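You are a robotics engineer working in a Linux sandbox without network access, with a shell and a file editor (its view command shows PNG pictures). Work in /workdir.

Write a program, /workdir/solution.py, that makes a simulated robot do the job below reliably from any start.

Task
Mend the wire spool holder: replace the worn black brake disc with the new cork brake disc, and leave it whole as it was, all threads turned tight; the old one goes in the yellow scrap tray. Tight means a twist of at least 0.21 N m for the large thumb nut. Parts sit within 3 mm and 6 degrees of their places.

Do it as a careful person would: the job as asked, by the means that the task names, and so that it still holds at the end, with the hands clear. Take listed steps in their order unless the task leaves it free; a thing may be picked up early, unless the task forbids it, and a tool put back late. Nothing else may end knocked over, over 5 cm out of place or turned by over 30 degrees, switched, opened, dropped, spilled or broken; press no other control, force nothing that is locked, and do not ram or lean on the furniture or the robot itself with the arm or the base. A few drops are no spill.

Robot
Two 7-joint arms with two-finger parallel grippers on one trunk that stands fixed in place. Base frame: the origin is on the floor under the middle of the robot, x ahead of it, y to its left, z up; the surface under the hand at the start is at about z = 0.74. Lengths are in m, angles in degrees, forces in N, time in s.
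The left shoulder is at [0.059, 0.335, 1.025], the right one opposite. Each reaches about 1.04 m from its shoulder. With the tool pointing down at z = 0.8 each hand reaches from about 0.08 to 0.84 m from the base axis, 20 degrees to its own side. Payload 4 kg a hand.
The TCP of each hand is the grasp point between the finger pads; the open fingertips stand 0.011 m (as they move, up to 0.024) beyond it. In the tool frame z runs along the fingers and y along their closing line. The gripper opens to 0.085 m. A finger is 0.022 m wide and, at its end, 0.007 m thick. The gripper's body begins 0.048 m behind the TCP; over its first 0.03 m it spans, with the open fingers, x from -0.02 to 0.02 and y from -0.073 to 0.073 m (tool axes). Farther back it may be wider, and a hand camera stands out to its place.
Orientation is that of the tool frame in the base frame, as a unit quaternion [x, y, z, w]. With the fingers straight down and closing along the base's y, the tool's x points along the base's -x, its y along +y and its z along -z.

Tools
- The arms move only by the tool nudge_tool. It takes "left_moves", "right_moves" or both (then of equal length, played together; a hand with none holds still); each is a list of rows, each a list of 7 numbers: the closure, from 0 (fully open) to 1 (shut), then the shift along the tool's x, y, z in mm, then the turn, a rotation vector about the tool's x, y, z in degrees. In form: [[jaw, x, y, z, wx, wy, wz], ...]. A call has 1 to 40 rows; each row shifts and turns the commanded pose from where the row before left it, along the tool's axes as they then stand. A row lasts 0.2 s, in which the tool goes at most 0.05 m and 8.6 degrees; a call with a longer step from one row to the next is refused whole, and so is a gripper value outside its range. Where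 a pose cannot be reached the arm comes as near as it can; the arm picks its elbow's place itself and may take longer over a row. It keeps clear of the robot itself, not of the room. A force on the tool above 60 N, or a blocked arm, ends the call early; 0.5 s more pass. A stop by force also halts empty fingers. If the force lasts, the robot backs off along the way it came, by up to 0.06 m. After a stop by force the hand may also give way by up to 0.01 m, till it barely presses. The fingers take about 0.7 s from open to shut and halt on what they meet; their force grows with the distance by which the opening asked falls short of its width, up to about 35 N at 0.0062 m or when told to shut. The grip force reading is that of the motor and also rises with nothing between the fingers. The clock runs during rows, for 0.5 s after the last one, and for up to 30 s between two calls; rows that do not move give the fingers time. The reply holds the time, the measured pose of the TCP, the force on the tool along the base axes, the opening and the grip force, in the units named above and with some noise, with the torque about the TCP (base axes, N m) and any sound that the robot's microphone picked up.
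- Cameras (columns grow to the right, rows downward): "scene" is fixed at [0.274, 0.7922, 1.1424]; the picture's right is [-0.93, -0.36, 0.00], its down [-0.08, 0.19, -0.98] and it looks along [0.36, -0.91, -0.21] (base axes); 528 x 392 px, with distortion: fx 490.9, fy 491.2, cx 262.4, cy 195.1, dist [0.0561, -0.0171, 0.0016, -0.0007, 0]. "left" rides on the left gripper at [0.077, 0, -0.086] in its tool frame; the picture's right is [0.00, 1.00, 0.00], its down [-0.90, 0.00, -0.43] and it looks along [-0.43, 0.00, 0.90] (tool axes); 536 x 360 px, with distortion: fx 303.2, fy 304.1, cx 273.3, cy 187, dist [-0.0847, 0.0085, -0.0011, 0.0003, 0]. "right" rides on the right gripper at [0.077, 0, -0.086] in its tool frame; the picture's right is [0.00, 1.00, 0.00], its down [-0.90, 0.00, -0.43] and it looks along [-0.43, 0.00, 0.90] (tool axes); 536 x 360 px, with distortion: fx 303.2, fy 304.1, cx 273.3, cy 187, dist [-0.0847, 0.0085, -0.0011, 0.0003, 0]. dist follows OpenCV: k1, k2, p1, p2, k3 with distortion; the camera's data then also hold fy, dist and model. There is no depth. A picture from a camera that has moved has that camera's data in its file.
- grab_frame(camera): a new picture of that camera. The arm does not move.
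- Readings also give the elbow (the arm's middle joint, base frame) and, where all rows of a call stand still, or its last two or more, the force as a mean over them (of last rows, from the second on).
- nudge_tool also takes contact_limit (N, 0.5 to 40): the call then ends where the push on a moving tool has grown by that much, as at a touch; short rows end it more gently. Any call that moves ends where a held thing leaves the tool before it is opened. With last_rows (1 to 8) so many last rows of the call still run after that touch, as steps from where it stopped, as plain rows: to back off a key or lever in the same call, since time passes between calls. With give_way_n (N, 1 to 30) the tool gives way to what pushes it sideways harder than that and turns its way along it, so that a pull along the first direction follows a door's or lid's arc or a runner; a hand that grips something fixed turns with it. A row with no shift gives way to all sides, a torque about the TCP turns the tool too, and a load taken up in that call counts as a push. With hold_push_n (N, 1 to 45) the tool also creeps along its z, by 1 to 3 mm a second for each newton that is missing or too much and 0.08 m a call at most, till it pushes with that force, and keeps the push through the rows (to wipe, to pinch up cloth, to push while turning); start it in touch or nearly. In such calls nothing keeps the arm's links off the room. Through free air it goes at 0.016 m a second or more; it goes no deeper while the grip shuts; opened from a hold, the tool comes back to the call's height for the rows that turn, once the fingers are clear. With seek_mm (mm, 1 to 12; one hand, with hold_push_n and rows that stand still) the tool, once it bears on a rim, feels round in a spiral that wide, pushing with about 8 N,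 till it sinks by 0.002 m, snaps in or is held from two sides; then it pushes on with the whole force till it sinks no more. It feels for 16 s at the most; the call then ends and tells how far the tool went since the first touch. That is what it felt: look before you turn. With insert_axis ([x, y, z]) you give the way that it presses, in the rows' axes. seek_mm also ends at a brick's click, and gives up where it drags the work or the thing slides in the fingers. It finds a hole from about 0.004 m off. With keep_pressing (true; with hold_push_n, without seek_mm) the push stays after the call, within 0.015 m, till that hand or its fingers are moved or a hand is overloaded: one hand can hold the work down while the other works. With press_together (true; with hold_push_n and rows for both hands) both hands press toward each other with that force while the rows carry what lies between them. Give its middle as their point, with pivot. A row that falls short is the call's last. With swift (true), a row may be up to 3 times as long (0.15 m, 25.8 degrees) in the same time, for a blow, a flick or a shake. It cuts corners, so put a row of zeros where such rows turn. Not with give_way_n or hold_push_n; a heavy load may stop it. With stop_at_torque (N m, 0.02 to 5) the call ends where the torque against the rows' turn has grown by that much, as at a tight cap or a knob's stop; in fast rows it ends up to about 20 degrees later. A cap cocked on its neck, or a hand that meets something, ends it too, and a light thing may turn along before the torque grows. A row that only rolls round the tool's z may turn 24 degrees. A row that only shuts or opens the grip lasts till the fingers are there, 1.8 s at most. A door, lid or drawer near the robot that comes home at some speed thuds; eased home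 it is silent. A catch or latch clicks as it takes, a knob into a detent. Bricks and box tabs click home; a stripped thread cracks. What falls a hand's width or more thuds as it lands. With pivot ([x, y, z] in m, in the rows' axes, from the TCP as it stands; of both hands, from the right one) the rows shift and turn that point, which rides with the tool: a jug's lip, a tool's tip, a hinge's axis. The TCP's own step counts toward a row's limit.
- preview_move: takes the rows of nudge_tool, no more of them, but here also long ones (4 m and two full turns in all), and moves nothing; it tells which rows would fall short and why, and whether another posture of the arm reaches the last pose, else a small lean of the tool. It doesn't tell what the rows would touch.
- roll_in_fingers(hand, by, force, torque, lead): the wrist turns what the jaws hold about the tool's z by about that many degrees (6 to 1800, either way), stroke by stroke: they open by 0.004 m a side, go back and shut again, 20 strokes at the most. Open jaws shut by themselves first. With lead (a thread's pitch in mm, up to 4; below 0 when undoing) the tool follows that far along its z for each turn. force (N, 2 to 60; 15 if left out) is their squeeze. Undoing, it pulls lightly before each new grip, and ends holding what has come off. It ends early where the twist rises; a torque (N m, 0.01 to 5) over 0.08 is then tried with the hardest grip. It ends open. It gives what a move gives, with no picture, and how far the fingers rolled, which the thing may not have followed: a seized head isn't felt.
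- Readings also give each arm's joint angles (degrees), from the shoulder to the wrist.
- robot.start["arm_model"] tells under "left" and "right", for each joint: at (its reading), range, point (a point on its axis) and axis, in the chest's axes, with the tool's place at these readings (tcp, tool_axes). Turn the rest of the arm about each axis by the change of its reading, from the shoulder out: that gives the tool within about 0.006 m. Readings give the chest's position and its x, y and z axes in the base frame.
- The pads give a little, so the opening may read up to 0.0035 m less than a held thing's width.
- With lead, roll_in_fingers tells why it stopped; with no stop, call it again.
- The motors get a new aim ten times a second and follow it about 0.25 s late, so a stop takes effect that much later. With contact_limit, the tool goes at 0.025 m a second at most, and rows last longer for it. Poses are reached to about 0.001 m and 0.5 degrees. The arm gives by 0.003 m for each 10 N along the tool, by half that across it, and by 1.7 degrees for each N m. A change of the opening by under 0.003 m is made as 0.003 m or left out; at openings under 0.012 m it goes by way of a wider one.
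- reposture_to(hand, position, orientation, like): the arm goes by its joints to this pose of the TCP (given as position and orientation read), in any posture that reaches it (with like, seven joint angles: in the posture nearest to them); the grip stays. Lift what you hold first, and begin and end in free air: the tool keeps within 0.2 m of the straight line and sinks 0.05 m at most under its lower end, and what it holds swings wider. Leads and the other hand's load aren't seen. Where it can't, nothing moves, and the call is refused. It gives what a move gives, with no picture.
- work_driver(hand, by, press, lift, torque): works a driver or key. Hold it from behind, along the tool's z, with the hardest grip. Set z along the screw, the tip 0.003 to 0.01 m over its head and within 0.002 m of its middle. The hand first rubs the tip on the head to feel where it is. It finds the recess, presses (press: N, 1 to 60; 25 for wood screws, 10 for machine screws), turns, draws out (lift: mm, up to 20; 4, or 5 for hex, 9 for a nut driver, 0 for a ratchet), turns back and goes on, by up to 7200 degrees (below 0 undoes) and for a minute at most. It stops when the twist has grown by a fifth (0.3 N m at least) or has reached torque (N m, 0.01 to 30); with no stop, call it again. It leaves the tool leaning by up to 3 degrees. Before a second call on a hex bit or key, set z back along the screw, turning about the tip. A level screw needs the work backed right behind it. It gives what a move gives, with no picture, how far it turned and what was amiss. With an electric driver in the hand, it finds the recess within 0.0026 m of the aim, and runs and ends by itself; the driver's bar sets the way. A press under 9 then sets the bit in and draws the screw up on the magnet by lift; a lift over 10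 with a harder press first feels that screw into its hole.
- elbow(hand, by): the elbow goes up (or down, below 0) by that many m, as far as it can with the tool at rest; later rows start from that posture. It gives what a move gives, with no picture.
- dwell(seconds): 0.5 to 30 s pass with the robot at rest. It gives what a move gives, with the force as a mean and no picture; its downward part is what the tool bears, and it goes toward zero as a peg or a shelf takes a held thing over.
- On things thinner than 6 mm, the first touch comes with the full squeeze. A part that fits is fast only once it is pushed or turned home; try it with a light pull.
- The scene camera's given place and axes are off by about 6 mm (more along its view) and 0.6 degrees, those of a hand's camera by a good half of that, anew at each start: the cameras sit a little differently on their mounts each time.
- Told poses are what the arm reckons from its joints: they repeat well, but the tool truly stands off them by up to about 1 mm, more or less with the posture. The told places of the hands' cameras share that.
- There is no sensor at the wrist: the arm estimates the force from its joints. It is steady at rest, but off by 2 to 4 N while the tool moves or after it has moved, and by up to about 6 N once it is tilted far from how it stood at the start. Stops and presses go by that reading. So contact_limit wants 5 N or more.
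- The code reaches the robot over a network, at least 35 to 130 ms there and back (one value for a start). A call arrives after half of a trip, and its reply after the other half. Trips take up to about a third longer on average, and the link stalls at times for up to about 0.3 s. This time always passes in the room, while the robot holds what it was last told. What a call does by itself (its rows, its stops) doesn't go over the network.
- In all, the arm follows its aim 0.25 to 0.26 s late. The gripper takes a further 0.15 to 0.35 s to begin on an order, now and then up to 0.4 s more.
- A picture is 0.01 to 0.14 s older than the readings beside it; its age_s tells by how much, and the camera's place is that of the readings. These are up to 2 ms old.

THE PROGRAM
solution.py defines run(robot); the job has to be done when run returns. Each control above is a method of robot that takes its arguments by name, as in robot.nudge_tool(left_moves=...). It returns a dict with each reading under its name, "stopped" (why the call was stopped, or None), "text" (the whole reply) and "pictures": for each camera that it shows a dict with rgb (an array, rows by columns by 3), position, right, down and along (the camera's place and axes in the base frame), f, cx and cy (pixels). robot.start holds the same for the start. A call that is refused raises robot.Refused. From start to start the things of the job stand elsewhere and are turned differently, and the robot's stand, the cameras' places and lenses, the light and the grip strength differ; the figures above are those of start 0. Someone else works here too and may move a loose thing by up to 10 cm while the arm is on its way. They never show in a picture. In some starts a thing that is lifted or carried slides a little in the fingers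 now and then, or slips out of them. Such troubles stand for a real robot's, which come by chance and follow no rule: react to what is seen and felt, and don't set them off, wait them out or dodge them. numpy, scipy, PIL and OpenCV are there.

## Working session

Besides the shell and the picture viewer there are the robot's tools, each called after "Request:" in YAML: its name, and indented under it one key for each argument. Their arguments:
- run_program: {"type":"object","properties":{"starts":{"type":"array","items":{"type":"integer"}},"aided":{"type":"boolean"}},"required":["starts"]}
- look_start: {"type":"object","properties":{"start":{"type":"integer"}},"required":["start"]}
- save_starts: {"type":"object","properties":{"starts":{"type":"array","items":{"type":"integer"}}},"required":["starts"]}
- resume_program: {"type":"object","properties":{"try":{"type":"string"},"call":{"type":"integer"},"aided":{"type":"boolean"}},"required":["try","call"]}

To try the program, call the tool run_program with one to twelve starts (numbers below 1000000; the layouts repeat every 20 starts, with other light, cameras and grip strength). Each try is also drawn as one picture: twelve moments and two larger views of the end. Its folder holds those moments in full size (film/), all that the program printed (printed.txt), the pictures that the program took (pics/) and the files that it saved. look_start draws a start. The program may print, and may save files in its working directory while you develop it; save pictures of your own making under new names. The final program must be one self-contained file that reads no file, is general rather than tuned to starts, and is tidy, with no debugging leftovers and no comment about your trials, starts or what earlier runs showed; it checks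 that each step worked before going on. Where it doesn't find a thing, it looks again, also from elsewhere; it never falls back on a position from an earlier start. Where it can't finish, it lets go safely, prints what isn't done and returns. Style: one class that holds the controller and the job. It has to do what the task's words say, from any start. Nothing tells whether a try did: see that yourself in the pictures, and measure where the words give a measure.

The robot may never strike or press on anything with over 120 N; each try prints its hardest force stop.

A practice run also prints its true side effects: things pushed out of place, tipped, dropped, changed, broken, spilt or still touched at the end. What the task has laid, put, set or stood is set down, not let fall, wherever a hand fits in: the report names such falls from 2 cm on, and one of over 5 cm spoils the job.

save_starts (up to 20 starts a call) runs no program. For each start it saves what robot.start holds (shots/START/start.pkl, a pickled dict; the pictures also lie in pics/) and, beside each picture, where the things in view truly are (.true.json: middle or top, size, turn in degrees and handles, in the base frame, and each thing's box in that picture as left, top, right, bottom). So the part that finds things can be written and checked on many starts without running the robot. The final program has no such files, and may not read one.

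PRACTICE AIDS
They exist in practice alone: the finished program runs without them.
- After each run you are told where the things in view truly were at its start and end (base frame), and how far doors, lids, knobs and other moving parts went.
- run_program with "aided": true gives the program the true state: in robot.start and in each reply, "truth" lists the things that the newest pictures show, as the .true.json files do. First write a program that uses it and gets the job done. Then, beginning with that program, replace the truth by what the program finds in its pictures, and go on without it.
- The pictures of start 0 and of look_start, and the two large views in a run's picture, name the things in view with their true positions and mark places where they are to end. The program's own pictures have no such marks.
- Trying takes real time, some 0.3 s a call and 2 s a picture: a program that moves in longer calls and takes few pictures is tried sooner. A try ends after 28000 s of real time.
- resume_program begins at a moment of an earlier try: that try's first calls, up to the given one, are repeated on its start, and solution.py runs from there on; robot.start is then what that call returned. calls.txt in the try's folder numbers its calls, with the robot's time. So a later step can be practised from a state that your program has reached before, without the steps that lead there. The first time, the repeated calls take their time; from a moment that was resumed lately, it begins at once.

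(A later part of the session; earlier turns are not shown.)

```bash
cd /workdir; cat src/20_see.py
```

```text
    # ---------------------------------------------------------------- measuring in pictures

    def look(self):
        """A new picture from the hand at rest, made ready for measuring."""
        self.call("dwell", seconds=0.5)
        picture = self.call("grab_frame", camera="left")["pictures"]["left"]
        rgb = cv2.GaussianBlur(np.asarray(picture["rgb"], np.float32), (0, 0), 0.8)
        logs = np.log(rgb + 6.0)
        light = cv2.GaussianBlur(rgb.mean(2), (0, 0), 5.0)[..., None] + 40.0
        view = SimpleNamespace(
            lens=picture, eye=np.array(picture["position"], float),
            axes=np.column_stack([picture["right"], picture["down"], picture["along"]]),
            tint=logs[..., [0, 2]] - logs[..., [1]],
            glare=(rgb[..., 1] > 245).astype(np.float32),
            slopes=[np.gradient(rgb, axis=axis) / light for axis in (1, 0)],
            clear=np.zeros(rgb.shape[:2], np.uint8))
        view.clear[4:-4, 4:-4] = 1
        position, axes = self.pose()
        for side in (1, -1):
            finger = self.finger_points(self.opening + 0.001) * [1, side, 1]
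            for piece in (finger, np.vstack([finger[finger[:, 2] < -0.012], KNUCKLE * [1, side, 1]])):
                hull = cv2.convexHull(self.project(view, position + piece @ axes.T).astype(np.int32))
                cv2.fillConvexPoly(view.clear, hull, 0)
        view.clear = cv2.erode(view.clear, np.ones((5, 5), np.uint8))
        return view

    def project(self, view, points, mount=None):
        """The pixels of points; those beside or behind the camera come out beyond the picture's border."""
        mount = self.mount if mount is None else mount
        seen = ((points - view.eye) @ view.axes - mount[:3]) @ Rotation.from_rotvec(mount[3:]).as_matrix()
        depth = np.maximum(seen[..., 2], np.hypot(seen[..., 0], seen[..., 1]) / 3 + 1e-6)
        x, y = seen[..., 0] / depth, seen[..., 1] / depth
        lens, square = view.lens, np.minimum(x * x + y * y, 1.7)
        k1, k2, p1, p2, k3 = lens.get("dist", [0.0] * 5)
        bend = 1 + square * (k1 + square * (k2 + square * k3))
        return np.stack([
            lens["cx"] + lens["f"] * (x * bend + 2 * p1 * x * y + p2 * (square + 2 * x * x)),
            lens["cy"] + lens.get("fy", lens["f"]) * (y * bend + 2 * p2 * x * y + p1 * (square + 2 * y * y))], -1)

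    @staticmethod
    def sample(image, pixels):
        """An image's values at pixels, zero outside it."""
        values = cv2.remap(image, pixels.reshape(-1, pixels.shape[-2], 2).astype(np.float32), None, cv2.INTER_LINEAR)
        return values.reshape(pixels.shape[:-1] + image.shape[2:])

    def contrast(self, view, pixels, normals):
        """How strong an edge runs through each pixel across the given normal."""
        across, down = (self.sample(slope, pixels) for slope in view.slopes)
        return np.linalg.norm(across * normals[..., :1] + down * normals[..., 1:], axis=-1)

    def balance(self, view):
        """Takes the board's colour from a picture: a common one that has the bench's common beside it."""
        bins = np.arange(-1.01, 1.02, 0.02)
        counts = cv2.GaussianBlur(np.histogram2d(*view.tint[view.clear > 0].T, bins=[bins, bins])[0], (0, 0), 1.5)
        bench = np.roll(counts, -np.round(np.array(TINTS["bench"][0][:2]) / 0.02).astype(int), (0, 1))
        near = bins[list(np.unravel_index((counts * (bench + 0.02 * counts)).argmax(), counts.shape))] + 0.01
        self.white = np.median(view.tint[np.linalg.norm(view.tint - near, axis=2) < 0.06], axis=0)

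    def likeness(self, view, colour):
        """For each pixel, from 0 to 1, how near it is to one of TINTS."""
        off = [((view.tint - self.white - tint) ** 2).sum(2) / spread ** 2 for *tint, spread in TINTS[colour]]
        return (np.exp(-0.5 * np.min(off, axis=0)) * view.clear).astype(np.float32)

    def mapped(self, view, colour, z):
        """The cells of GRID that show a colour, true for what lies at the height z."""
        return self.sample(self.likeness(view, colour), self.project(view, GRID + z * UP)) > 0.4

    def patches(self, cells):
        """The patches that cells of GRID form, largest first, each as the rectangle round it."""
        cells = cv2.morphologyEx(cells.astype(np.uint8), cv2.MORPH_CLOSE, np.ones((3, 3), np.uint8))
        cells = cv2.morphologyEx(cells, cv2.MORPH_OPEN, np.ones((3, 3), np.uint8))
        found = []
        for outline in cv2.findContours(cells, cv2.RETR_EXTERNAL, cv2.CHAIN_APPROX_NONE)[0]:
            corners = GRID[0, 0] + CELL * cv2.boxPoints(cv2.minAreaRect(outline)) @ SIDEWAYS
            short, long = sorted(np.diff(corners[:3], axis=0), key=np.linalg.norm)
            found.append(SimpleNamespace(
                at=corners.mean(0), yaw=self.heading_of(long) % 180.0 - 180.0,
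                half=(np.linalg.norm([long, short], axis=1) + CELL) / 2, area=cv2.contourArea(outline)))
        return sorted(found, key=lambda patch: -patch.area)

    @staticmethod
    def unhidden(eye, points, solids):
        rays = eye - points
        lengths = np.linalg.norm(rays, axis=1)[:, None]
        shares = np.hstack([np.arange(0.001, 0.04, 0.0015) / lengths, np.linspace(0.04 / lengths, 0.97, 70)[..., 0].T])
        steps = points[:, None] + shares[..., None] * rays[:, None]
        seen = np.ones(len(points), bool)
        for name, pose in solids.items():
            radii, heights = np.transpose(PARTS[name].outline)
            along = (steps - pose.at) @ pose.axis
            out = np.sqrt(np.maximum(((steps - pose.at) ** 2).sum(2) - along ** 2, 0))
            wall = np.interp(along + heights[-1] / 2, heights, radii, left=0, right=0)
            seen &= ~((out < wall - 0.0001) & (out > PARTS[name].hole + 0.0001)).any(1)
        return seen

    def visible(self, view, points, solids):
        return (self.sample(view.clear, self.project(view, points)) > 0) & self.unhidden(view.eye, points, solids)

    def exposure(self, view, name, pose):
        """How much of a part's near side is in a picture and not behind other things, from 0 to 1."""
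        points = self.round_edges(name, pose, view.eye)[0]
        return self.visible(view, points[self.unhidden(view.eye, points, {name: pose})], self.solids((name,))).mean()

    def fit(self, views, model, spread, search=()):
        """Finds the values at which a model's edges lie on those in the pictures.

        model(values, eye) gives the edges' points and directions, the solids that may hide them and the
        camera's mount. spread: how far from zero each value is expected; search: how far the first few are
        tried beforehand. Returns the values and the share of the visible edges that the pictures bear out.
        """
        spread = np.array(spread, float)
        values = np.zeros(len(spread))
        for reach in (3.0, 3.0, 2.0, 1.5):
            rates, gaps = [], []
            for view in views:
                points, ways, solids, mount = model(values, view.eye)
                seen = self.visible(view, points, solids)
                if seen.sum() < 12:
                    continue
                pixels = self.project(view, points[seen], mount)
                along = self.project(view, (points + 0.0005 * ways)[seen], mount) - pixels
                normals = along[:, ::-1] * [1, -1] / (np.linalg.norm(along, axis=1)[:, None] + 1e-9)
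                moved = [model(values + step, view.eye) for step in np.diag(spread / 50)]
                rate = np.stack([(self.project(view, each[0][seen], each[3]) - pixels) * 50 for each in moved], -1)
                spans = rate[..., :len(search)] * search / spread[:len(search)]
                shifts = self.best_shifts(view, pixels, normals, spans)
                rates.append(np.einsum("pik,pi->pk", rate, normals))
                gaps.append(self.edge_gaps(view, pixels + shifts, normals, reach) + (shifts * normals).sum(1))
            if not gaps:
                return values, 0.0
            rates, gaps, search = np.vstack(rates), np.concatenate(gaps), ()
            rates, found = rates[np.isfinite(gaps)], gaps[np.isfinite(gaps)]
            weights = np.ones(len(found))
            for _ in range(7):
                step = np.linalg.solve(rates.T * weights @ rates + np.eye(len(spread)),
                                       rates.T * weights @ found - values / spread)
                weights = 1 / (1 + ((found - rates @ step) / (0.3 * reach)) ** 2)
            values = values + step * spread
        return values, (np.abs(found - rates @ step) < 0.9).sum() / len(gaps)

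    def best_shifts(self, view, pixels, normals, spans):
        """Tries the mixtures of some ways to shift the pixels, each from -1 to 1, for the one that meets most edges."""
        ways = spans.shape[2]
        if not ways:
            return np.zeros_like(pixels)
        counts = np.ceil(np.linalg.norm(spans, axis=1).mean(0) / 1.5).clip(1, 40 if ways < 3 else 10).astype(int)
        tries = np.stack(np.meshgrid(*[np.linspace(-1, 1, 2 * count + 1) for count in counts]), -1).reshape(-1, ways)
        shifts = np.einsum("pik,tk->tpi", spans, tries)
        strength = self.contrast(view, pixels + shifts, normals)
        return shifts[(strength / (strength + 2 * EDGE)).mean(1).argmax()]

    def edge_gaps(self, view, pixels, normals, reach):
        """How far along each normal the picture's edge lies, in pixels; infinite where there is none."""
        offsets = np.arange(-reach - 0.5, reach + 0.51, 0.5)
        strength = self.contrast(view, pixels[:, None] + offsets[:, None] * normals[:, None], normals[:, None])
        before, here, after = strength[:, :-2], strength[:, 1:-1], strength[:, 2:]
        peaks = (here >= before) & (here > after) & (here > EDGE)
        best = (peaks * np.sqrt(here) * np.exp(-(offsets[1:-1] / reach) ** 2)).argmax(1)
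        before, here, after = (each[np.arange(len(best)), best] for each in (before, here, after))
        fine = 0.25 * (after - before) / np.maximum(2 * here - before - after, 1e-6)
        return np.where(peaks.any(1), offsets[1:-1][best] + fine, np.inf)

    def fit_part(self, views, name, pose, shifts, search, turns=()):
        """Fits a part that may have shifted along some vectors and turned about others, by about their lengths."""
        others, count = self.solids((name,)), len(shifts)

        def posed(values):
            axis = Rotation.from_rotvec(values[count:] @ np.reshape(turns, (-1, 3))).apply(pose.axis)
            rise = self.depth(name, axis) - self.depth(name, pose.axis)
            return SimpleNamespace(at=pose.at + values[:count] @ shifts + rise * UP, axis=axis)

        def model(values, eye):
            now = posed(values)
            return *self.round_edges(name, now, eye), {**others, name: now}, self.mount

        values, support = max((self.fit(views, model, np.ones(count + len(turns)), each) for each in ((), search)),
                              key=lambda fit: fit[1])
        found = posed(values)
        found.support = support * min(1.0, np.mean([self.exposure(view, name, found) for view in views]) / 0.5)
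        return found

    def fit_holder(self, views, place, yaw, search=(), with_mount=False):
        """Fits the holder with all that is on its spindle, and if asked the camera's mount as well."""
        others = self.solids(("spindle", "post", *self.stack))

        def posed(values):
            return SimpleNamespace(at=place + values[:2] @ SIDEWAYS, yaw=yaw + values[2],
                                   mount=self.mount + values[3:] if with_mount else self.mount)

        def model(values, eye):
            now = posed(values)
            return *self.holder_edges(now, eye), {**others, **self.on_foot(now)}, now.mount

        values, support = self.fit(views, model, [0.005, 0.005, 3.0] + ([0.003] * 3 + [0.007] * 3) * with_mount, search)
        found = posed(values)
        found.support = support
        return found

    def fit_tray(self, view, tray):
        """Fits the tray near a place; returns None unless the picture bears it out."""
        solids = self.solids()

        def posed(values):
            return SimpleNamespace(at=tray.at + values[:2] @ SIDEWAYS, yaw=tray.yaw + values[2])

        def model(values, eye):
            return *self.box_edges(posed(values), TRAY_HALF, TRAY_RIM_Z - 0.001, eye), solids, self.mount

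        values, support = self.fit([view], model, [0.005, 0.005, 3.0], (0.012, 0.012, 5.0))
        return posed(values) if support > 0.72 else None

    def shows(self, view, name, pose):
        """Whether a fitted part is borne out by its edges and, if it stands, by the colour or glare of its top."""
        if pose.support < BORNE_OUT or self.lean(pose) > 45:
            return pose.support >= BORNE_OUT
        radius = (2 * PARTS[name].outline[-1][0] + PARTS[name].hole) / 3
        points = pose.at + self.height(name) / 2 * pose.axis + radius * self.circle(pose.axis, 36)
        points = points[self.visible(view, points, self.solids((name,)))]
        likely = np.maximum(self.likeness(view, name), view.glare * (pose.support > 0.7))
        return len(points) > 5 and self.sample(likely, self.project(view, points)).mean() > 0.2

    # ---------------------------------------------------------------- finding things

    def find_holder(self, view):
        for patch in self.patches(self.mapped(view, "foot", FOOT_Z)):
            if np.abs(patch.half - FOOT_HALF).max() < 0.025:
                holder = max((self.fit_holder([view], patch.at, patch.yaw + turn, (0.015, 0.015, 4.0))
                              for turn in (0, 90, 180, 270)), key=lambda each: each.support)
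                if holder.support > BORNE_OUT:
                    return holder
        return None

    def find_tray(self, view):
        for patch in self.patches(self.mapped(view, "tray", (BOARD_Z + TRAY_RIM_Z) / 2)):
            if (patch.half > TRAY_HALF - 0.005).all() and (patch.half < TRAY_HALF + 0.02).all():
                return patch
        return None

    def map_board(self, views):
        """Finds the board, and for each cell of GRID how far the bare board reaches round it."""
        cells = np.any([self.mapped(view, "board", BOARD_Z) for view in views], axis=0).astype(np.uint8)
        cells = cv2.morphologyEx(cells, cv2.MORPH_CLOSE, np.ones((5, 5), np.uint8))
        patches = self.patches(cv2.morphologyEx(cells, cv2.MORPH_OPEN, np.ones((9, 9), np.uint8)))
        if not patches:
            raise RuntimeError("the board is not in sight")
        self.board = patches[0]
        self.board.bare = CELL * cv2.distanceTransform(cells, cv2.DIST_L2, 5)

    def vacant(self, name, pose):
        """Whether no other known thing is at the place where a part seems to be."""
        return all(self.apart(pose, thing) > (self.radius(other) + 0.004 if other in self.loose else 0.016)
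                   for other, thing in self.solids((name,)).items())

    def poses_for(self, view, name):
        """Upright poses where a picture has patches that may be a part, the nearest to its last place first."""
        z, size, poses = BOARD_Z + self.height(name), self.size(name), []
        for patch in self.patches(self.mapped(view, name, z)):
            if 0.5 * size < patch.half[0] < 2.2 * size and self.behind_board(patch.at) < 0.05:
                ray = patch.at + z * UP - view.eye
                for floor in (FOOT_Z, TRAY_FLOOR_Z, BOARD_Z, BENCH_Z):
                    place = view.eye + ray * (floor + self.height(name) - view.eye[2]) / ray[2]
                    if self.floor_at(place) == floor:
                        poses.append(self.resting(name, place, floor))
        last = self.loose.get(name, self.holder)
        return sorted((pose for pose in poses if self.vacant(name, pose)), key=lambda pose: self.apart(pose, last))[:6]

    def find_part(self, view, name):
        """The pose in a picture of a loose part that lies as it did or stands not far from there, or None."""
        last = self.loose.get(name)
        if last:
            turns = [0.1 * UP] * int(5 < self.lean(last) < 175)
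            pose = self.fit_part([view], name, last, 0.005 * SIDEWAYS, (2.0, 2.0), turns)
            if self.shows(view, name, pose):
                return pose
        for upright in self.poses_for(view, name):
            if last and self.apart(upright, last) > STRAY:
                break
            pose = self.fit_part([view], name, upright, 0.005 * SIDEWAYS, (3.0, 3.0))
            if pose.support > SURE and self.shows(view, name, pose) and self.vacant(name, pose):
                return pose
        return None

    def fit_any_way_up(self, views, name, place):
        """The best of all the ways in which a part can lie at about a place, flat being the likeliest."""
        floor, reach = self.floor_at(place), 1.0 + self.size(name) / 0.005
        fits = [self.fit_part(views, name, self.resting(name, place, floor, axis), 0.005 * SIDEWAYS, (reach, reach))
                for axis in [UP] + [-UP] * (name in ONE_WAY_UP)]
        for lean, headings in ((20, range(0, 360, 45)), (90, range(0, 360 if name in ONE_WAY_UP else 180, 20))):
            for heading in headings:
                axes = self.axes(heading, lean)
                fits.append(self.fit_part(views, name, self.resting(name, place, floor, -axes[:, 2]),
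                                          np.diag([0.005, 0.005, 0.001]), (reach, reach),
                                          [0.15 * axes[:, 0], (0.1 if lean < 90 else 0.01) * axes[:, 1]]))
        return max((fit for fit in fits if fit.at[2] - self.depth(name, fit.axis) > floor - 0.0028),
                   key=lambda fit: fit.support + 0.06 * (abs(fit.axis[2]) == 1.0))

    def examine(self, name, place):
        """Looks at a place from three sides; returns the pose of a part that lies there any way up, or None."""
        views = []
        self.set_jaw(FULL_OPENING)
        for heading, tilt, ahead in CLOSE_LOOKS:
            position = place * FLAT + ahead * self.level(heading) + OVER_Z * UP
            if len(views) < 3 and np.isfinite(self.pose_cost(position, heading, tilt, FULL_OPENING, ())):
                with suppress(RuntimeError):
                    self.travel(position, heading, tilt)
                    views.append(self.look())
        pose = views and self.fit_any_way_up(views, name, place)
        return pose if pose and pose.support > SURE and self.vacant(name, pose) else None

    def locate(self, name):
        """Measures anew how a loose part lies."""
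        place = self.loose[name].at
        self.loose[name] = self.examine(name, place) or self.miss(name, place, f"the {name} has got away")

    def find_on_spindle(self, view, name, underside):
        """The pose of a part that is on the spindle at about a height, or None."""
        pose = self.resting(name, self.holder.at, underside)
        found = self.fit_part([view], name, pose, np.diag([0.001, 0.001, 0.003]), (1.0, 1.0, 2.0))
        fits = self.apart(found, pose) < 0.004 and abs(found.at[2] - pose.at[2]) < 0.005
        return found if fits and self.shows(view, name, found) else None

    def lookouts(self):
        """Goes from lookout to lookout and yields a picture from each."""
        if not self.held:
            self.set_jaw(FULL_OPENING)
        self.go_home()
        for x, y, heading, tilt in LOOKOUTS:
            if not self.move([x, y, LOOKOUT_Z], heading, tilt):
                self.go_home()
                self.move([x, y, LOOKOUT_Z], heading, tilt)
            yield self.look()

    def search(self, what, find):
        """Looks from the lookouts until find gives something for a picture."""
        for view in self.lookouts():
            found = find(view)
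            if found:
                return found
        raise RuntimeError(f"the {what} is not in sight")

    def miss(self, name, near, why):
        """Notes that a part is not where it should be, and ends the step."""
        if name in self.stack:
            self.stack.remove(name)
        self.loose[name] = self.resting(name, near, self.floor_at(near))
        self.fallen.add(name)
        raise RuntimeError(why)
```

```bash
cd /workdir; cat src/30_plan.py src/50_job.py
```

```text
    # ---------------------------------------------------------------- room and reach

    def room(self, points, skip=()):
        """The least distance from the points to the things on the bench, each taken as solid from its top down."""
        def beside_box(frame, half):
            out = np.abs(self.local(frame, points)) - half
            return np.where(out.max(1) > 0, np.linalg.norm(np.maximum(out, 0), axis=1), out.max(1))

        def beside_post(place, radius):
            return np.linalg.norm((points - place)[:, :2], axis=1) - radius

        things = [(beside_box(self.holder, FOOT_HALF), FOOT_Z),
                  (beside_post(self.world(self.holder, POST_AT), 0.009), POST_Z)]
        if "stack" not in skip:
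            things += [(beside_post(self.holder.at, 0.018), PARTS["cork disc"].seat),
                       (beside_post(self.holder.at, 0.005), TIP_Z)]
            things += [(beside_post(self.holder.at, self.radius(name)), PARTS[name].seat + self.height(name))
                       for name in self.stack]
        if self.tray:
            things.append((np.abs(beside_box(self.tray, TRAY_HALF - 0.0015)) - 0.0015, TRAY_RIM_Z))
        for name, pose in self.loose.items():
            if name not in skip:
                shape = self.part_points(name, pose)
                things.append((beside_post(pose.at, np.linalg.norm((shape - pose.at)[:, :2], axis=1).max()),
                               shape[:, 2].max()))
        least = min(np.hypot(np.maximum(beside, 0), np.maximum(points[:, 2] - top, 0)).min() for beside, top in things)
        # The leaflet stands behind the board and leans away from it.
        return min(least, (0.025 + 0.33 * (points[:, 2] - BENCH_Z) - self.behind_board(points)).min())

    def strain(self, position, axes):
        """How near a pose is to the limits of the arm: 0 at ease, 1 or more out of reach."""
        model = self.robot.start["arm_model"]["left"]
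        shoulder, elbow, wrist = np.array(model["point"])[[1, 3, 5]]
        upper, fore = np.linalg.norm(elbow - shoulder), np.linalg.norm(wrist - elbow)
        way = (position - np.linalg.norm(model["tcp"] - wrist) * axes[:, 2]
               - shoulder - np.array(self.reading["chest position"]))
        span = np.linalg.norm(way)
        far, near = (span - 0.58) / (upper + fore - 0.008 - 0.58), (0.38 - span) / 0.09
        if max(far, near) >= 1:
            return max(far, near)
        way /= span
        along = (span ** 2 + fore ** 2 - upper ** 2) / (2 * span)
        above = UP - way[2] * way
        forearm = (along * way - np.sqrt(fore ** 2 - along ** 2) * above / np.linalg.norm(above)) / fore
        upper_arm = span * way - fore * forearm
        lean = np.degrees(np.arctan2(upper_arm @ self.level(self.heading_of(way)), upper_arm[2]))
        bend = np.degrees(np.arccos(np.clip(forearm @ axes[:, 2], -1.0, 1.0)))
        # The shoulder may turn over where the upper arm stands upright, and the wrist where it is straight.
        turning_over = min(max((15.0 - lean) / 13.0, (40.0 - bend) / 30.0), 0.95)
        return max(0.0, far, near, (bend - 95.0) / 20.0, turning_over)

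    @staticmethod
    def tilt_for(name):
        return 0.0 if name == "nut" else SLANT

    def grasp_at(self, name, pose, heading, tilt, back=0.0):
        """Where the TCP stands to hold a part: the pads' ends round its middle or a little back, over its underside."""
        part, axes = PARTS[name], self.axes(heading, tilt)
        below = PAD_HALF * (abs(axes[2, 0]) + abs(axes[2, 2]))
        rise = max(0.0, below + part.lift - self.depth(name, pose.axis))
        return pose.at + rise * UP - back * self.level(heading) - (self.tip(part.width) - PAD_HALF) * axes[:, 2]

    def pose_cost(self, position, heading, tilt, opening, skip):
        """How awkward a pose of the hand is: infinite if it is out of reach or there is no room for it."""
        axes = self.axes(heading, tilt)
        strain = max(self.strain(position, axes), self.strain(position + 0.06 * UP, axes))
        room = self.room(position + self.hand_points(opening) @ axes.T, skip) if strain < 1 else 0.0
        if room < 0.0015:
            return np.inf
        turn = abs(heading - self.favoured) / 100
        return strain ** 2 + turn * (0.6 + turn) + 3 * max(0.0, 1 - room / 0.012) ** 2

    def grasp_cost(self, name, pose, heading, tilt, back=0.0):
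        skip = (name, "stack") if self.apart(pose, self.holder) < 0.005 else (name,)
        position = self.grasp_at(name, pose, heading, tilt, back)
        return self.pose_cost(position, heading, tilt, PARTS[name].width + PLAY, skip)

    def best_grasp(self, name, pose, tilt, headings=HEADINGS):
        """The heading at which the hand best fits round a part, with its cost: infinite if none does."""
        cost, heading = min((self.grasp_cost(name, pose, heading, tilt), heading) for heading in headings)
        return SimpleNamespace(cost=cost, heading=heading, tilt=tilt)

    def heading_for(self, name, pose, tilt):
        grasp = self.best_grasp(name, pose, tilt)
        if np.isinf(grasp.cost):
            raise RuntimeError(f"the hand does not fit round the {name}")
        return grasp.heading

    def free_spot(self, name, tilt):
        """An upright pose on the bare board, near the holder and in no other thing's way, and the heading for it."""
        spots, choices = GRID[::12, ::12][self.board.bare[::12, ::12] > self.radius(name) + 0.02], []
        for spot in spots:
            pose = self.resting(name, spot, BOARD_Z)
            if self.apart(pose, self.holder) < 0.4 and self.floor_at(spot) == BOARD_Z:
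                room = self.room(self.part_points(name, pose))
                if room > 0.02:
                    choices.append((4 * self.apart(pose, self.holder) + 40 * max(0.0, 0.05 - room), pose))
        least, best = np.inf, None
        for cost, pose in sorted(choices, key=lambda choice: choice[0]):
            if cost >= least:
                break
            tilts = dict.fromkeys((tilt, self.tilt_for(name)))
            grasps = [self.best_grasp(name, pose, each, HEADINGS[::3]) for each in tilts]
            cost += sum(grasp.cost for grasp in grasps)
            if cost < least and self.leaves_way_to_cork(name, pose):
                least, best = cost, (pose, grasps[0].heading)
        if best is None:
            raise RuntimeError(f"there is no free place on the board for the {name}")
        return best

    def leaves_way_to_cork(self, name, pose):
        cork = self.loose.get("cork disc")
        if cork is None:
            return True
        before = self.best_grasp("cork disc", cork, SLANT, HEADINGS[::3])
        self.loose[name] = pose
        after = self.grasp_cost("cork disc", cork, before.heading, SLANT)
        del self.loose[name]
        return after <= before.cost + 0.2

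    def travel(self, position, heading, tilt):
        """Goes up, across and down to a pose, as low as the things in between allow."""
        start, end = np.array([*self.aim[0], self.heading, self.tilt]), np.array([*position, heading, tilt])
        widest = max(self.opening, FULL_OPENING * (1 - self.jaw))
        body = np.vstack([self.hand_points(share * widest) for share in (0.0, 0.5, 1.0)])
        if self.held:
            body = np.vstack([body, self.part_points(self.held.name, self.held)])

        def stations(corners):
            counts = [2 + int(max(np.hypot(*leg[:2]) / 0.015, np.hypot(*leg[3:]) / 5))
                      for leg in np.diff(corners, axis=0)]
            return np.vstack([np.linspace(*each) for each in zip(corners, corners[1:], counts)])

        def worst(corners):
            return max(self.strain(each[:3] * FLAT + OVER_Z * UP, self.axes(*each[3:])) for each in stations(corners))

        # Turn on the way, or else before or after it.
        corners = min([start, end], [start, np.r_[start[:3], end[3:]], end], [start, np.r_[end[:3], start[3:]], end],
                      key=lambda each: max(worst(each), 0.9) + 0.02 * len(each))
        sweep = np.vstack([each[:3] * FLAT + body @ self.axes(*each[3:]).T for each in stations(corners)])
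        z = max(end[2] if self.held else min(start[2], end[2]), BOARD_Z + 0.02 - sweep[:, 2].min())
        sweep = sweep[sweep[:, 2] < 0.2]
        while z < TIP_Z + 0.1 and self.room(sweep + z * UP) < 0.01:
            z += 0.01
        legs = [np.r_[each[:2], z, each[3:]] for each in corners] + [end]
        for last, leg in zip([start] + legs, legs):
            if np.abs(leg - last).max() > 0.0002 and not self.move(leg[:3], *leg[3:]):
                raise RuntimeError("the arm did not get where it was sent")
            if np.linalg.norm((leg - last)[:2]) > 0.02 or np.abs(leg - last)[3:].max() > 10.0:
                self.raise_elbow()

    # ---------------------------------------------------------------- the job

    def survey(self):
        """Finds the holder, calibrates the camera on it, and finds the board, the tray and the cork disc."""
        self.play(self.rows_between(self.pose("right"), (RIGHT_HAND_ASIDE, self.axes(150.0, 0.0)), 0.0), "right")
        views, self.holder, self.mount = [], None, np.zeros(6)
        for view in self.lookouts():
            views.append(view)
            if self.holder is None:
                self.balance(view)
                self.holder = self.find_holder(view)
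            if self.holder and len(views) > 1:
                break
        else:
            raise RuntimeError("the holder is not in sight")
        self.map_board(views)
        slanted = (0.07, self.heading_for("spring", self.seated("spring"), SLANT), SLANT)
        for back, heading, tilt in (slanted, (0.0, HOME_HEADING, 0.0), (0.0, 20.0, 0.0), (0.0, STROKE[0], 0.0)):
            self.travel(self.holder.at - back * self.level(heading) + OVER_Z * UP, heading, tilt)
            views.append(self.look())
        holder = max((self.fit_holder(views[-4:], self.holder.at, self.holder.yaw + turn, (0.014, 0.014), True)
                      for turn in (0, 180)), key=lambda each: each.support)
        self.mount = holder.mount
        holder = self.fit_holder(views[-5:], holder.at, holder.yaw, (0.002, 0.002), True)
        if holder.support < BORNE_OUT:
            raise RuntimeError("the holder does not look as it should")
        self.holder, self.mount = holder, holder.mount
        self.map_board(views)

        def find_cork(view):
            return self.find_part(view, "cork disc")

        self.tray = next(filter(None, map(self.find_tray, views)), None) or self.search("tray", self.find_tray)
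        self.loose["cork disc"] = next(filter(None, map(find_cork, views)), None) or self.search("cork disc", find_cork)

    def in_tray(self, name):
        pose = self.loose.get(name)
        return bool(pose) and self.within(self.tray, TRAY_HALF - 0.6 * self.radius(name), pose.at)

    def scrap(self):
        """Lays the worn disc, which is in the hand, in the tray. It leans, and comes to rest on its front edge."""
        def plan(tilt):
            rise = self.radius("worn disc") * np.sin(np.radians(SLANT - tilt))
            return self.best_grasp("worn disc", self.resting("worn disc", self.tray.at, TRAY_FLOOR_Z + rise), tilt)

        for _ in range(4):
            grasp = min(map(plan, TRAY_TILTS), key=lambda each: each.cost - each.tilt / 30)
            if np.isinf(grasp.cost):
                raise RuntimeError("the hand does not fit into the tray")
            over = self.resting("worn disc", self.tray.at, TRAY_FLOOR_Z + 0.07)
            self.travel(self.tool_for(over, grasp.heading, grasp.tilt), grasp.heading, grasp.tilt)
            before, self.tray = self.tray, self.fit_tray(self.look(), self.tray) or self.search("tray", self.find_tray)
            if self.apart(self.tray, before) < 0.008:
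                self.set_down(self.tray.at, TRAY_FLOOR_Z, grasp.heading, grasp.tilt)
                return
        raise RuntimeError("the tray does not stand still")

    def strip_top(self):
        """Takes the top part off the spindle and lays it where it belongs for now."""
        name = self.stack[-1]
        if name == "nut":
            self.undo_nut()
        else:
            self.take_off()
        if name == "worn disc":
            self.scrap()
        else:
            self.park()

    def recover(self):
        """After a step that did not work: gets clear, looks where things are, and empties the hand."""
        self.aim_here()
        if self.held and self.apart(self.in_hand(), self.holder) < 0.01:
            self.lift_off()
        elif not self.held and self.opening < 0.045:
            self.open_to(0.045)
        self.move(self.aim[0] * FLAT + max(self.aim[0][2], OVER_Z) * UP, step=0.005, contact_limit=20.0)
        self.go_home()
        view = self.look()
        self.holder = self.find_holder(view) or (self.holder if self.held else self.search("holder", self.find_holder))
        self.tray = self.find_tray(view) or self.tray
        for name in set(self.loose) - self.fallen:
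            self.loose[name] = self.find_part(view, name) or self.loose[name]
        if self.held:
            self.park()
        if not self.fallen:
            self.set_jaw(FULL_OPENING)
            self.look_at_holder(SLANT)

    def find_fallen(self, name):
        """Looks for a part on the spindle, and else closely at all that may be it from the lookouts."""
        def find(view):
            for upright in self.poses_for(view, name):
                rough = self.fit_any_way_up([view], name, upright.at)
                if self.shows(view, name, rough) and all(self.apart(rough, other) > 0.01 for other in examined):
                    examined.append(rough)
                    if pose := self.examine(name, rough.at):
                        return pose
            return None

        self.set_jaw(FULL_OPENING)
        view, examined = self.look_at_holder(SLANT), []
        rests = [PARTS[name].seat] + [PARTS[name].seat + THREAD_TURNS * PITCH] * (name == "nut")
        if any(self.find_on_spindle(view, name, rest) for rest in rests):
            self.stack.append(name)
            del self.loose[name]
        else:
            self.loose[name] = self.find_on_spindle(view, name, SHOULDER_Z) or self.search(name, find)
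        self.fallen.discard(name)

    def check_scrap(self):
        """Sees from above, with the hand clear, whether the worn disc still lies in the tray."""
        for view in self.lookouts():
            self.tray = self.find_tray(view) or self.tray
            if pose := self.find_part(view, "worn disc"):
                self.loose["worn disc"] = pose
                return self.in_tray("worn disc")
        return self.miss("worn disc", self.tray.at, "the worn disc is not in the tray")

    def next_step(self):
        """Does what is due; returns whether the job is done."""
        if self.tangled():
            self.go_home()
        if self.fallen:
            self.find_fallen(min(self.fallen))
        elif self.stack != MENDED[:len(self.stack)]:
            self.strip_top()
        elif not self.in_tray("worn disc"):
            self.pick("worn disc")
            self.scrap()
        elif self.stack == MENDED[:-1]:
            self.start_nut()
        elif self.stack != MENDED:
            self.put_on(MENDED[len(self.stack)])
        elif not self.tight:
            self.tighten_nut()
        else:
            return self.check_scrap()
        return False

    def give_up(self):
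        """Sets down what is in the hand, draws back and says what is left to do."""
        try:
            self.aim_here()
            if self.held:
                self.feel(BENCH_Z - self.in_hand().at[2])
                self.let_go()
            elif self.opening < 0.045:
                self.open_to(0.045)
            self.move(self.aim[0] * FLAT + max(self.aim[0][2], OVER_Z + 0.03) * UP, step=0.005, contact_limit=20.0)
        except RuntimeError as trouble:
            print(f"While letting go: {trouble}.")
        left = [f"the {name} is not back on the spindle" for name in MENDED[1:] if name not in self.stack]
        left += ["the cork disc is not fitted"] * ("cork disc" not in self.stack)
        left += ["the worn disc is not in the tray"] * (not self.in_tray("worn disc"))
        left += ["the nut has not been tightened"] * (not self.tight)
        print("Not done: " + "; ".join(left or ["the last check"]) + ".")

    def mend(self):
        surveyed, setbacks, shaken = False, [], False
        for _ in range(120):
            try:
                if not surveyed:
                    self.survey()
                    surveyed = True
                elif shaken:
                    self.recover()
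                elif self.next_step():
                    print("The cork disc is fitted, the nut is tight and the worn disc lies in the tray.")
                    return
                shaken = False
            except RuntimeError as trouble:
                print(f"Setback: {trouble}.")
                # What goes wrong more than once is tried from another side.
                self.favoured = HOME_HEADING + (0.0, 30.0, -25.0, 55.0)[setbacks.count(str(trouble)) % 4]
                setbacks.append(str(trouble))
                shaken = True
                if len(setbacks) > MOST_SETBACKS:
                    break
        self.give_up()


def run(robot):
    SpoolHolderRepair(robot).mend()
```

```bash
cd /workdir; cat src/40_hand.py
```

```text
    # ---------------------------------------------------------------- taking and laying down

    def hold(self, name, pose):
        position, axes = self.pose()
        self.held = SimpleNamespace(name=name, at=axes.T @ (pose.at - position), axis=axes.T @ pose.axis)
        self.loose.pop(name, None)
        if name in self.stack:
            self.stack.remove(name)

    def close_on(self, name, pose):
        self.open_to(0.0)
        if not -0.005 < self.opening - PARTS[name].width < 0.003:
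            self.open_to(PARTS[name].width + PLAY)
            raise RuntimeError(f"the fingers did not close on the {name}")
        self.hold(name, pose)

    def let_go(self):
        name, self.held = self.held.name, None
        self.open_to(PARTS[name].width + PLAY)

    def fit_held(self, view):
        """Fits the part in the fingers where it should be and, failing that, wherever it can have slid and swung to."""
        name, before, closing = self.held.name, self.in_hand(), self.pose()[1][:, 1]
        shifts = np.array([0.004 * np.cross(closing, UP), 0.004 * UP, 0.001 * closing])
        near = self.fit_part([view], name, before, shifts, (2.0, 3.0))
        if near.support > HELD_WELL:
            return near
        fits = []
        for swing in np.radians(np.arange(-90, 91, 15)):
            axis = Rotation.from_rotvec(swing * closing).apply(before.axis)
            for drop in np.arange(0.0, self.size(name) + 0.015, 0.012):
                pose = SimpleNamespace(at=before.at - drop * UP, axis=axis)
                fits.append(self.fit_part([view], name, pose, shifts, (5.0, 2.0), [0.15 * closing]))
        far = max(fits, key=lambda fit: fit.support)
        return far if far.support > max(near.support + 0.15, SURE) else near

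    def check_hold(self, view):
        """Measures where the part sits in the fingers; returns by how much that differs, or None if it is not seen."""
        name, before, pose = self.held.name, self.in_hand(), self.fit_held(view)
        if not self.shows(view, name, pose):
            return None
        # The depth in a single picture is rough, so a small change of height counts for none.
        if abs(pose.at[2] - before.at[2]) < 0.002:
            pose.at[2] = before.at[2]
        self.hold(name, pose)
        return pose.at - before.at

    def tool_for(self, pose, heading, tilt):
        return pose.at - self.axes(heading, tilt) @ self.held.at

    def take(self, name, heading, tilt, back=0.0):
        """Takes a loose part if it is still where it was; else notes where it is now. Returns whether it is held."""
        def still_there(slack):
            pose = self.find_part(self.look(), name)
            if pose is None:
                self.miss(name, self.loose[name].at, f"the {name} is no longer where it was")
            before, self.loose[name] = self.loose[name], pose
            return self.apart(pose, before) < slack and abs(pose.axis @ before.axis) > 0.98

        clear = 2 * self.depth(name, self.loose[name].axis) + 0.03
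        self.set_jaw(PARTS[name].width + PLAY)
        self.travel(self.grasp_at(name, self.loose[name], heading, tilt, back) + clear * UP, heading, tilt)
        if not (still_there(0.008) and still_there(0.001)):
            return False
        position = self.grasp_at(name, self.loose[name], heading, tilt, back)
        self.move(position + clear * UP)
        self.creep_to(position[2])
        self.settle()
        if not still_there(0.003):
            self.move(position + clear * UP)
            return False
        self.close_on(name, self.loose[name])
        return True

    def pick(self, name):
        """Takes a loose part, upright and at the tilt that the spindle calls for."""
        for _ in range(8):
            pose = self.loose[name]
            grasp = self.best_grasp(name, pose, self.tilt_for(name))
            if self.lean(pose) > 8 or np.isinf(grasp.cost):
                self.rearrange(name)
            elif self.take(name, grasp.heading, grasp.tilt):
                return
        raise RuntimeError(f"the {name} could not be taken")

    def rearrange(self, name):
        """Gets a part that has tipped or lies in a tight place nearer to standing on a free spot."""
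        cost, grasp, after = min(self.ways_to_right(name))
        if np.isinf(cost):
            self.locate(name)
            self.drag_clear(name)
            self.locate(name)
        elif self.take(name, *grasp):
            self.park(after)
            self.locate(name)

    def ways_to_right(self, name):
        """Yields ways to take a loose part: the cost, the grasp, and the tilt at which to set the part down."""
        pose = self.loose[name]
        holds = [(tilt, 0.0) for tilt in np.linspace(*TILTS, 11)] + [(0.0, 0.006), (0.0, -0.006)]
        for heading in [*HEADINGS, self.heading_of(pose.axis), self.heading_of(-pose.axis)]:
            aside = abs(self.axes(heading, 0.0)[:, 1] @ pose.axis)
            turns = self.nod(pose.axis, heading) + (360 if name in ONE_WAY_UP else 180) * np.array([-1, 0, 1])
            for tilt, back in holds * int(aside < 0.3):
                cost = self.grasp_cost(name, pose, heading, tilt, back) + 5 * aside + 150 * abs(back)
                for turn in turns:
                    after = float(np.clip(tilt + turn, *TILTS))
                    short = abs(tilt + turn - after)
                    # A flat part that is let go a little past its edge falls onto its face.
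                    if short <= (25 if abs(turn) < 150 else 70.5):
                        yield cost + short / 25 + max(0.0, -min(tilt, after)) / 45, (heading, tilt, back), after
                yield cost + 10, (heading, tilt, back), tilt

    def drag_clear(self, name):
        """Sets the shut fingers on a part that they do not fit round and draws it into the open."""
        pose = self.loose[name]
        rim = self.part_points(name, pose) * FLAT + pose.at[2] * UP
        top = pose.at + (self.depth(name, pose.axis) + self.tip(0.0)) * UP

        def openness(way):
            rooms = [min(self.room(rim + share * way, (name,)), 0.03) for share in (0.25, 0.5, 1.0)]
            return sum(rooms) - 0.03 * (self.floor_at(pose.at + 1.5 * way) == BENCH_Z)

        way = max(0.04 * self.circle(UP, 16), key=openness)
        cost, heading = min((sum(self.pose_cost(end, heading, 0.0, 0.0, (name,)) for end in (top, top + way)), heading)
                            for heading in HEADINGS)
        if np.isinf(cost):
            raise RuntimeError(f"the hand does not reach the {name}")
        self.set_jaw(0.0)
        self.travel(top + 0.02 * UP, heading, 0.0)
        self.feel(-0.035)
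        self.move(self.aim[0] + way, step=0.003, hold_push_n=8.0)
        self.move(self.aim[0] + 0.04 * UP)
        self.loose[name] = self.resting(name, pose.at + way, self.floor_at(pose.at + way))

    def park(self, tilt=None):
        """Sets the part in the hand down on a free spot, upright unless a tilt is given."""
        if tilt is None:
            tilt = float(np.clip(5 * round((self.tilt + self.nod(self.in_hand().axis, self.heading)) / 5), *TILTS))
        pose, heading = self.free_spot(self.held.name, tilt)
        self.set_down(pose.at, BOARD_Z, heading, tilt)

    def hover(self, place, floor, heading, tilt):
        """Brings the part in the hand over a place, and makes up for it if the part has swung on the way."""
        for _ in range(3):
            pose = self.resting(self.held.name, place, floor, self.axes(heading, tilt) @ self.held.axis)
            self.travel(self.tool_for(pose, heading, tilt) + 0.05 * UP, heading, tilt)
            self.check_hold(self.look())
            swing = (self.nod(self.in_hand().axis, heading) - self.nod(pose.axis, heading) + 180.0) % 360.0 - 180.0
            tilt = float(np.clip(tilt + swing, *TILTS))
            if abs(tilt - self.tilt) < 4.0:
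                return

    def set_down(self, place, floor, heading, tilt):
        """Lowers the part in the hand till it rests, lets go and sees that it is there."""
        def gap():
            return self.in_hand().at[2] - self.depth(name, self.in_hand().axis) - floor

        name, seen = self.held.name, True
        self.hover(place, floor, heading, tilt)
        for _ in range(2):
            self.feel(-gap() - 0.012)
            if gap() < 0.004:
                break
            seen = self.check_hold(self.look()) is not None
        if seen and gap() > 0.012:
            self.board.bare[np.linalg.norm(GRID - place * FLAT, axis=2) < 0.04] = 0.0
            raise RuntimeError(f"something is in the way where the {name} should go")
        pose = self.in_hand()
        self.loose[name] = self.resting(name, pose.at, floor)
        self.let_go()
        self.move(self.aim[0] + (2 * self.depth(name, pose.axis) + 0.035) * UP)
        if self.lean(pose) < 30 and (found := self.find_part(self.look(), name)):
            self.loose[name] = found
        else:
            self.locate(name)

    # ---------------------------------------------------------------- at the spindle

    def look_at_holder(self, tilt, heading=None):
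        """Brings the hand over the spindle, measures anew where that stands, and returns the picture."""
        name = self.stack[-1] if self.stack else MENDED[0]
        for _ in range(4):
            facing = self.heading_for(name, self.seated(name), tilt) if heading is None else heading
            self.travel(self.grasp_at(name, self.seated(name), facing, tilt) * FLAT + OVER_Z * UP, facing, tilt)
            view = self.look()
            holder = self.fit_holder([view], self.holder.at, self.holder.yaw, (0.006, 0.006))
            if holder.support < BORNE_OUT:
                holder = self.find_holder(view) or self.search("holder", self.find_holder)
            before, self.holder = self.holder, holder
            if self.apart(holder, before) < 0.003:
                if tilt:
                    self.holder.at = self.spindle_tip(view)
                return view
        raise RuntimeError("the holder does not stand still")

    def spindle_tip(self, view):
        """The spindle's place by the rim of its end alone, which lies as near the camera as a part in the hand."""
        ring, radius, solids = self.circle(UP, 48), PARTS["spindle"].outline[-1][0], self.solids(("spindle",))

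        def model(values, _):
            points = self.holder.at + values[:2] @ SIDEWAYS + TIP_Z * UP + (radius + values[2]) * ring
            return points, np.cross(UP, ring), solids, self.mount

        values, support = self.fit([view], model, [0.0007, 0.0007, 0.0002])
        return self.holder.at + values[:2] @ SIDEWAYS * (support > 0.7 and np.hypot(*values[:2]) < 0.0015)

    def lift_off(self):
        """Draws the part in the hand straight up till it is clear of the spindle."""
        for _ in range(3):
            short = TIP_Z + 0.012 - self.in_hand().at[2] + self.height(self.held.name) / 2
            if short < 0.004:
                return
            self.creep_to(self.aim[0][2] + short, 12.0)
            self.check_hold(self.look())
        raise RuntimeError(f"the {self.held.name} does not come off the spindle")

    def take_off(self):
        """Takes the top part off the spindle."""
        name = self.stack[-1]
        self.set_jaw(PARTS[name].width + PLAY)
        if not self.find_on_spindle(self.look_at_holder(SLANT), name, PARTS[name].seat):
            self.miss(name, self.holder.at, f"the {name} is not on the spindle")
        position = self.grasp_at(name, self.seated(name), self.heading, SLANT)
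        self.move(position * FLAT + OVER_Z * UP)
        self.creep_to(position[2])
        self.settle()
        self.close_on(name, self.seated(name))
        self.lift_off()

    def lower_onto_spindle(self, heading, rest):
        """Threads the part in the hand over the spindle, down to where its underside should come to rest."""
        name, tilt = self.held.name, self.tilt_for(self.held.name)

        def over(gap):
            return self.tool_for(self.resting(name, self.holder.at, TIP_Z + gap), heading, tilt)

        def gap():
            return self.in_hand().at[2] - self.height(name) / 2 - rest

        self.travel(over(max(0.02, self.height(name))), heading, tilt)
        view = self.look()
        slid = self.check_hold(view)
        most = [0.004, 0.004, min(0.4 * self.height(name), 0.012)]
        if slid is None or (np.abs(slid) > most).any() or self.lean(self.in_hand()) > 5:
            self.park()
            raise RuntimeError(f"the {name} has slid in the fingers")
        if not tilt:
            holder = self.fit_holder([view], self.holder.at, self.holder.yaw, (0.004, 0.004))
            if holder.support < BORNE_OUT:
                raise RuntimeError("the holder is no longer where it was")
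            self.holder = holder
        self.move(over(0.005))
        self.settle(self.held.at)
        for _ in range(4):
            self.feel(-gap() - 0.008)
            if gap() > 0.003:
                self.check_hold(self.look())
            if gap() < -0.006 or self.lean(self.in_hand()) > 15:
                break
            if gap() <= 0.003:
                return
            self.play([[self.jaw] + STILL] * 5, hold_push_n=5.0, seek_mm=3.0, insert_axis=(-self.pose()[1][2]).tolist())
            self.aim_here()
        raise RuntimeError(f"the {name} does not go onto the spindle")

    def put_on(self, name):
        self.pick(name)
        self.lower_onto_spindle(self.heading_for(name, self.seated(name), SLANT), PARTS[name].seat)
        self.let_go()
        self.stack.append(name)
        self.creep_to(OVER_Z, 12.0)
        if not self.find_on_spindle(self.look_at_holder(SLANT), name, PARTS[name].seat):
            self.miss(name, self.holder.at, f"the {name} does not sit on the spindle")

    # ---------------------------------------------------------------- the thumb nut

    def reach_round_nut(self, heading):
        """Sets the open fingers round the nut on the spindle; returns its pose."""
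        self.set_jaw(PARTS["nut"].width + PLAY)
        view = self.look_at_holder(0.0, heading)
        fits = [self.find_on_spindle(view, "nut", PARTS["nut"].seat + turns * PITCH) for turns in (0, 3, THREAD_TURNS)]
        if not any(fits):
            self.miss("nut", self.holder.at, "the nut is not on the spindle")
        nut = max(filter(None, fits), key=lambda fit: fit.support)
        position = self.grasp_at("nut", nut, heading, 0.0)
        self.move(position * FLAT + OVER_Z * UP)
        self.creep_to(position[2])
        self.settle()
        return nut

    def thread_holds(self):
        """Tries with a light pull whether the nut in the fingers is on its thread."""
        start = self.aim[0]
        held = self.feel(0.009, 6.0) < 0.004
        if held:
            self.move(start, step=0.005)
        return held

    def regrip(self, heading):
        self.open_to(PARTS["nut"].width + PLAY)
        self.roll(heading)
        self.settle()

    def undo_nut(self):
        """Unscrews the nut and lifts it off."""
        nut = self.reach_round_nut(STROKE[0])
        turns = (nut.at[2] - self.seated("nut").at[2]) / PITCH
        above = self.pose()[0][2] - nut.at[2]
        for _ in range(11):
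            self.open_to(0.0)
            turns += self.roll(STROKE[1], PITCH) / 360
            if turns > THREAD_TURNS - 1.0 and not self.thread_holds():
                self.hold("nut", SimpleNamespace(at=self.pose()[0] - above * UP, axis=UP))
                self.lift_off()
                self.roll(HOME_HEADING)
                return
            self.regrip(STROKE[0])
        raise RuntimeError("the nut does not come off its thread")

    def start_nut(self):
        """Sets the nut on the spindle, starts it on its thread and runs it nearly down."""
        self.pick("nut")
        over = self.resting("nut", self.holder.at, TIP_Z + 0.02)
        self.travel(self.tool_for(over, HOME_HEADING, 0.0), HOME_HEADING, 0.0)
        self.roll(STROKE[1])
        self.lower_onto_spindle(STROKE[1], PARTS["nut"].seat + THREAD_TURNS * PITCH)
        self.held = None
        self.stack.append("nut")
        for _ in range(3):
            self.move(self.aim[0] - 0.0007 * UP)
            turns = self.roll(STROKE[0], PITCH) / 360
            if self.thread_holds():
                break
            self.feel(-0.015)
            self.regrip(STROKE[1])
            self.open_to(0.0)
        else:
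            self.open_to(PARTS["nut"].width + PLAY)
            raise RuntimeError("the nut does not catch its thread")
        for _ in range(8):
            if turns + (STROKE[1] - STROKE[0]) / 360 > THREAD_TURNS - 0.4:
                break
            self.regrip(STROKE[1])
            self.open_to(0.0)
            turns += self.roll(STROKE[0], PITCH) / 360
        self.open_to(PARTS["nut"].width + PLAY)
        self.creep_to(OVER_Z, 12.0)

    def bears(self, twist, most):
        """Turns the nut on by at most so many degrees; returns whether the twist was reached."""
        reply = self.call("roll_in_fingers", hand="left", by=most, lead=1000 * PITCH, force=15, torque=twist)
        return "rose to the torque" in (reply["stopped"] or "")

    def tighten_nut(self):
        """Turns the nut until it bears the twist, and sees that it is down on the stack."""
        self.reach_round_nut(0.0)
        borne = any(self.bears(twist, 720) for twist in TWISTS)
        for _ in range(2):
            self.bears(LAST_TWIST, 90)
        self.aim_here()
        self.open_to(PARTS["nut"].width + PLAY)
        self.creep_to(OVER_Z, 12.0)
        nut = self.find_on_spindle(self.look_at_holder(0.0, self.favoured), "nut", PARTS["nut"].seat)
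        self.tight = bool(borne and nut and nut.at[2] - self.seated("nut").at[2] < 0.002)
        if not self.tight:
            raise RuntimeError("the nut is not tight")
```

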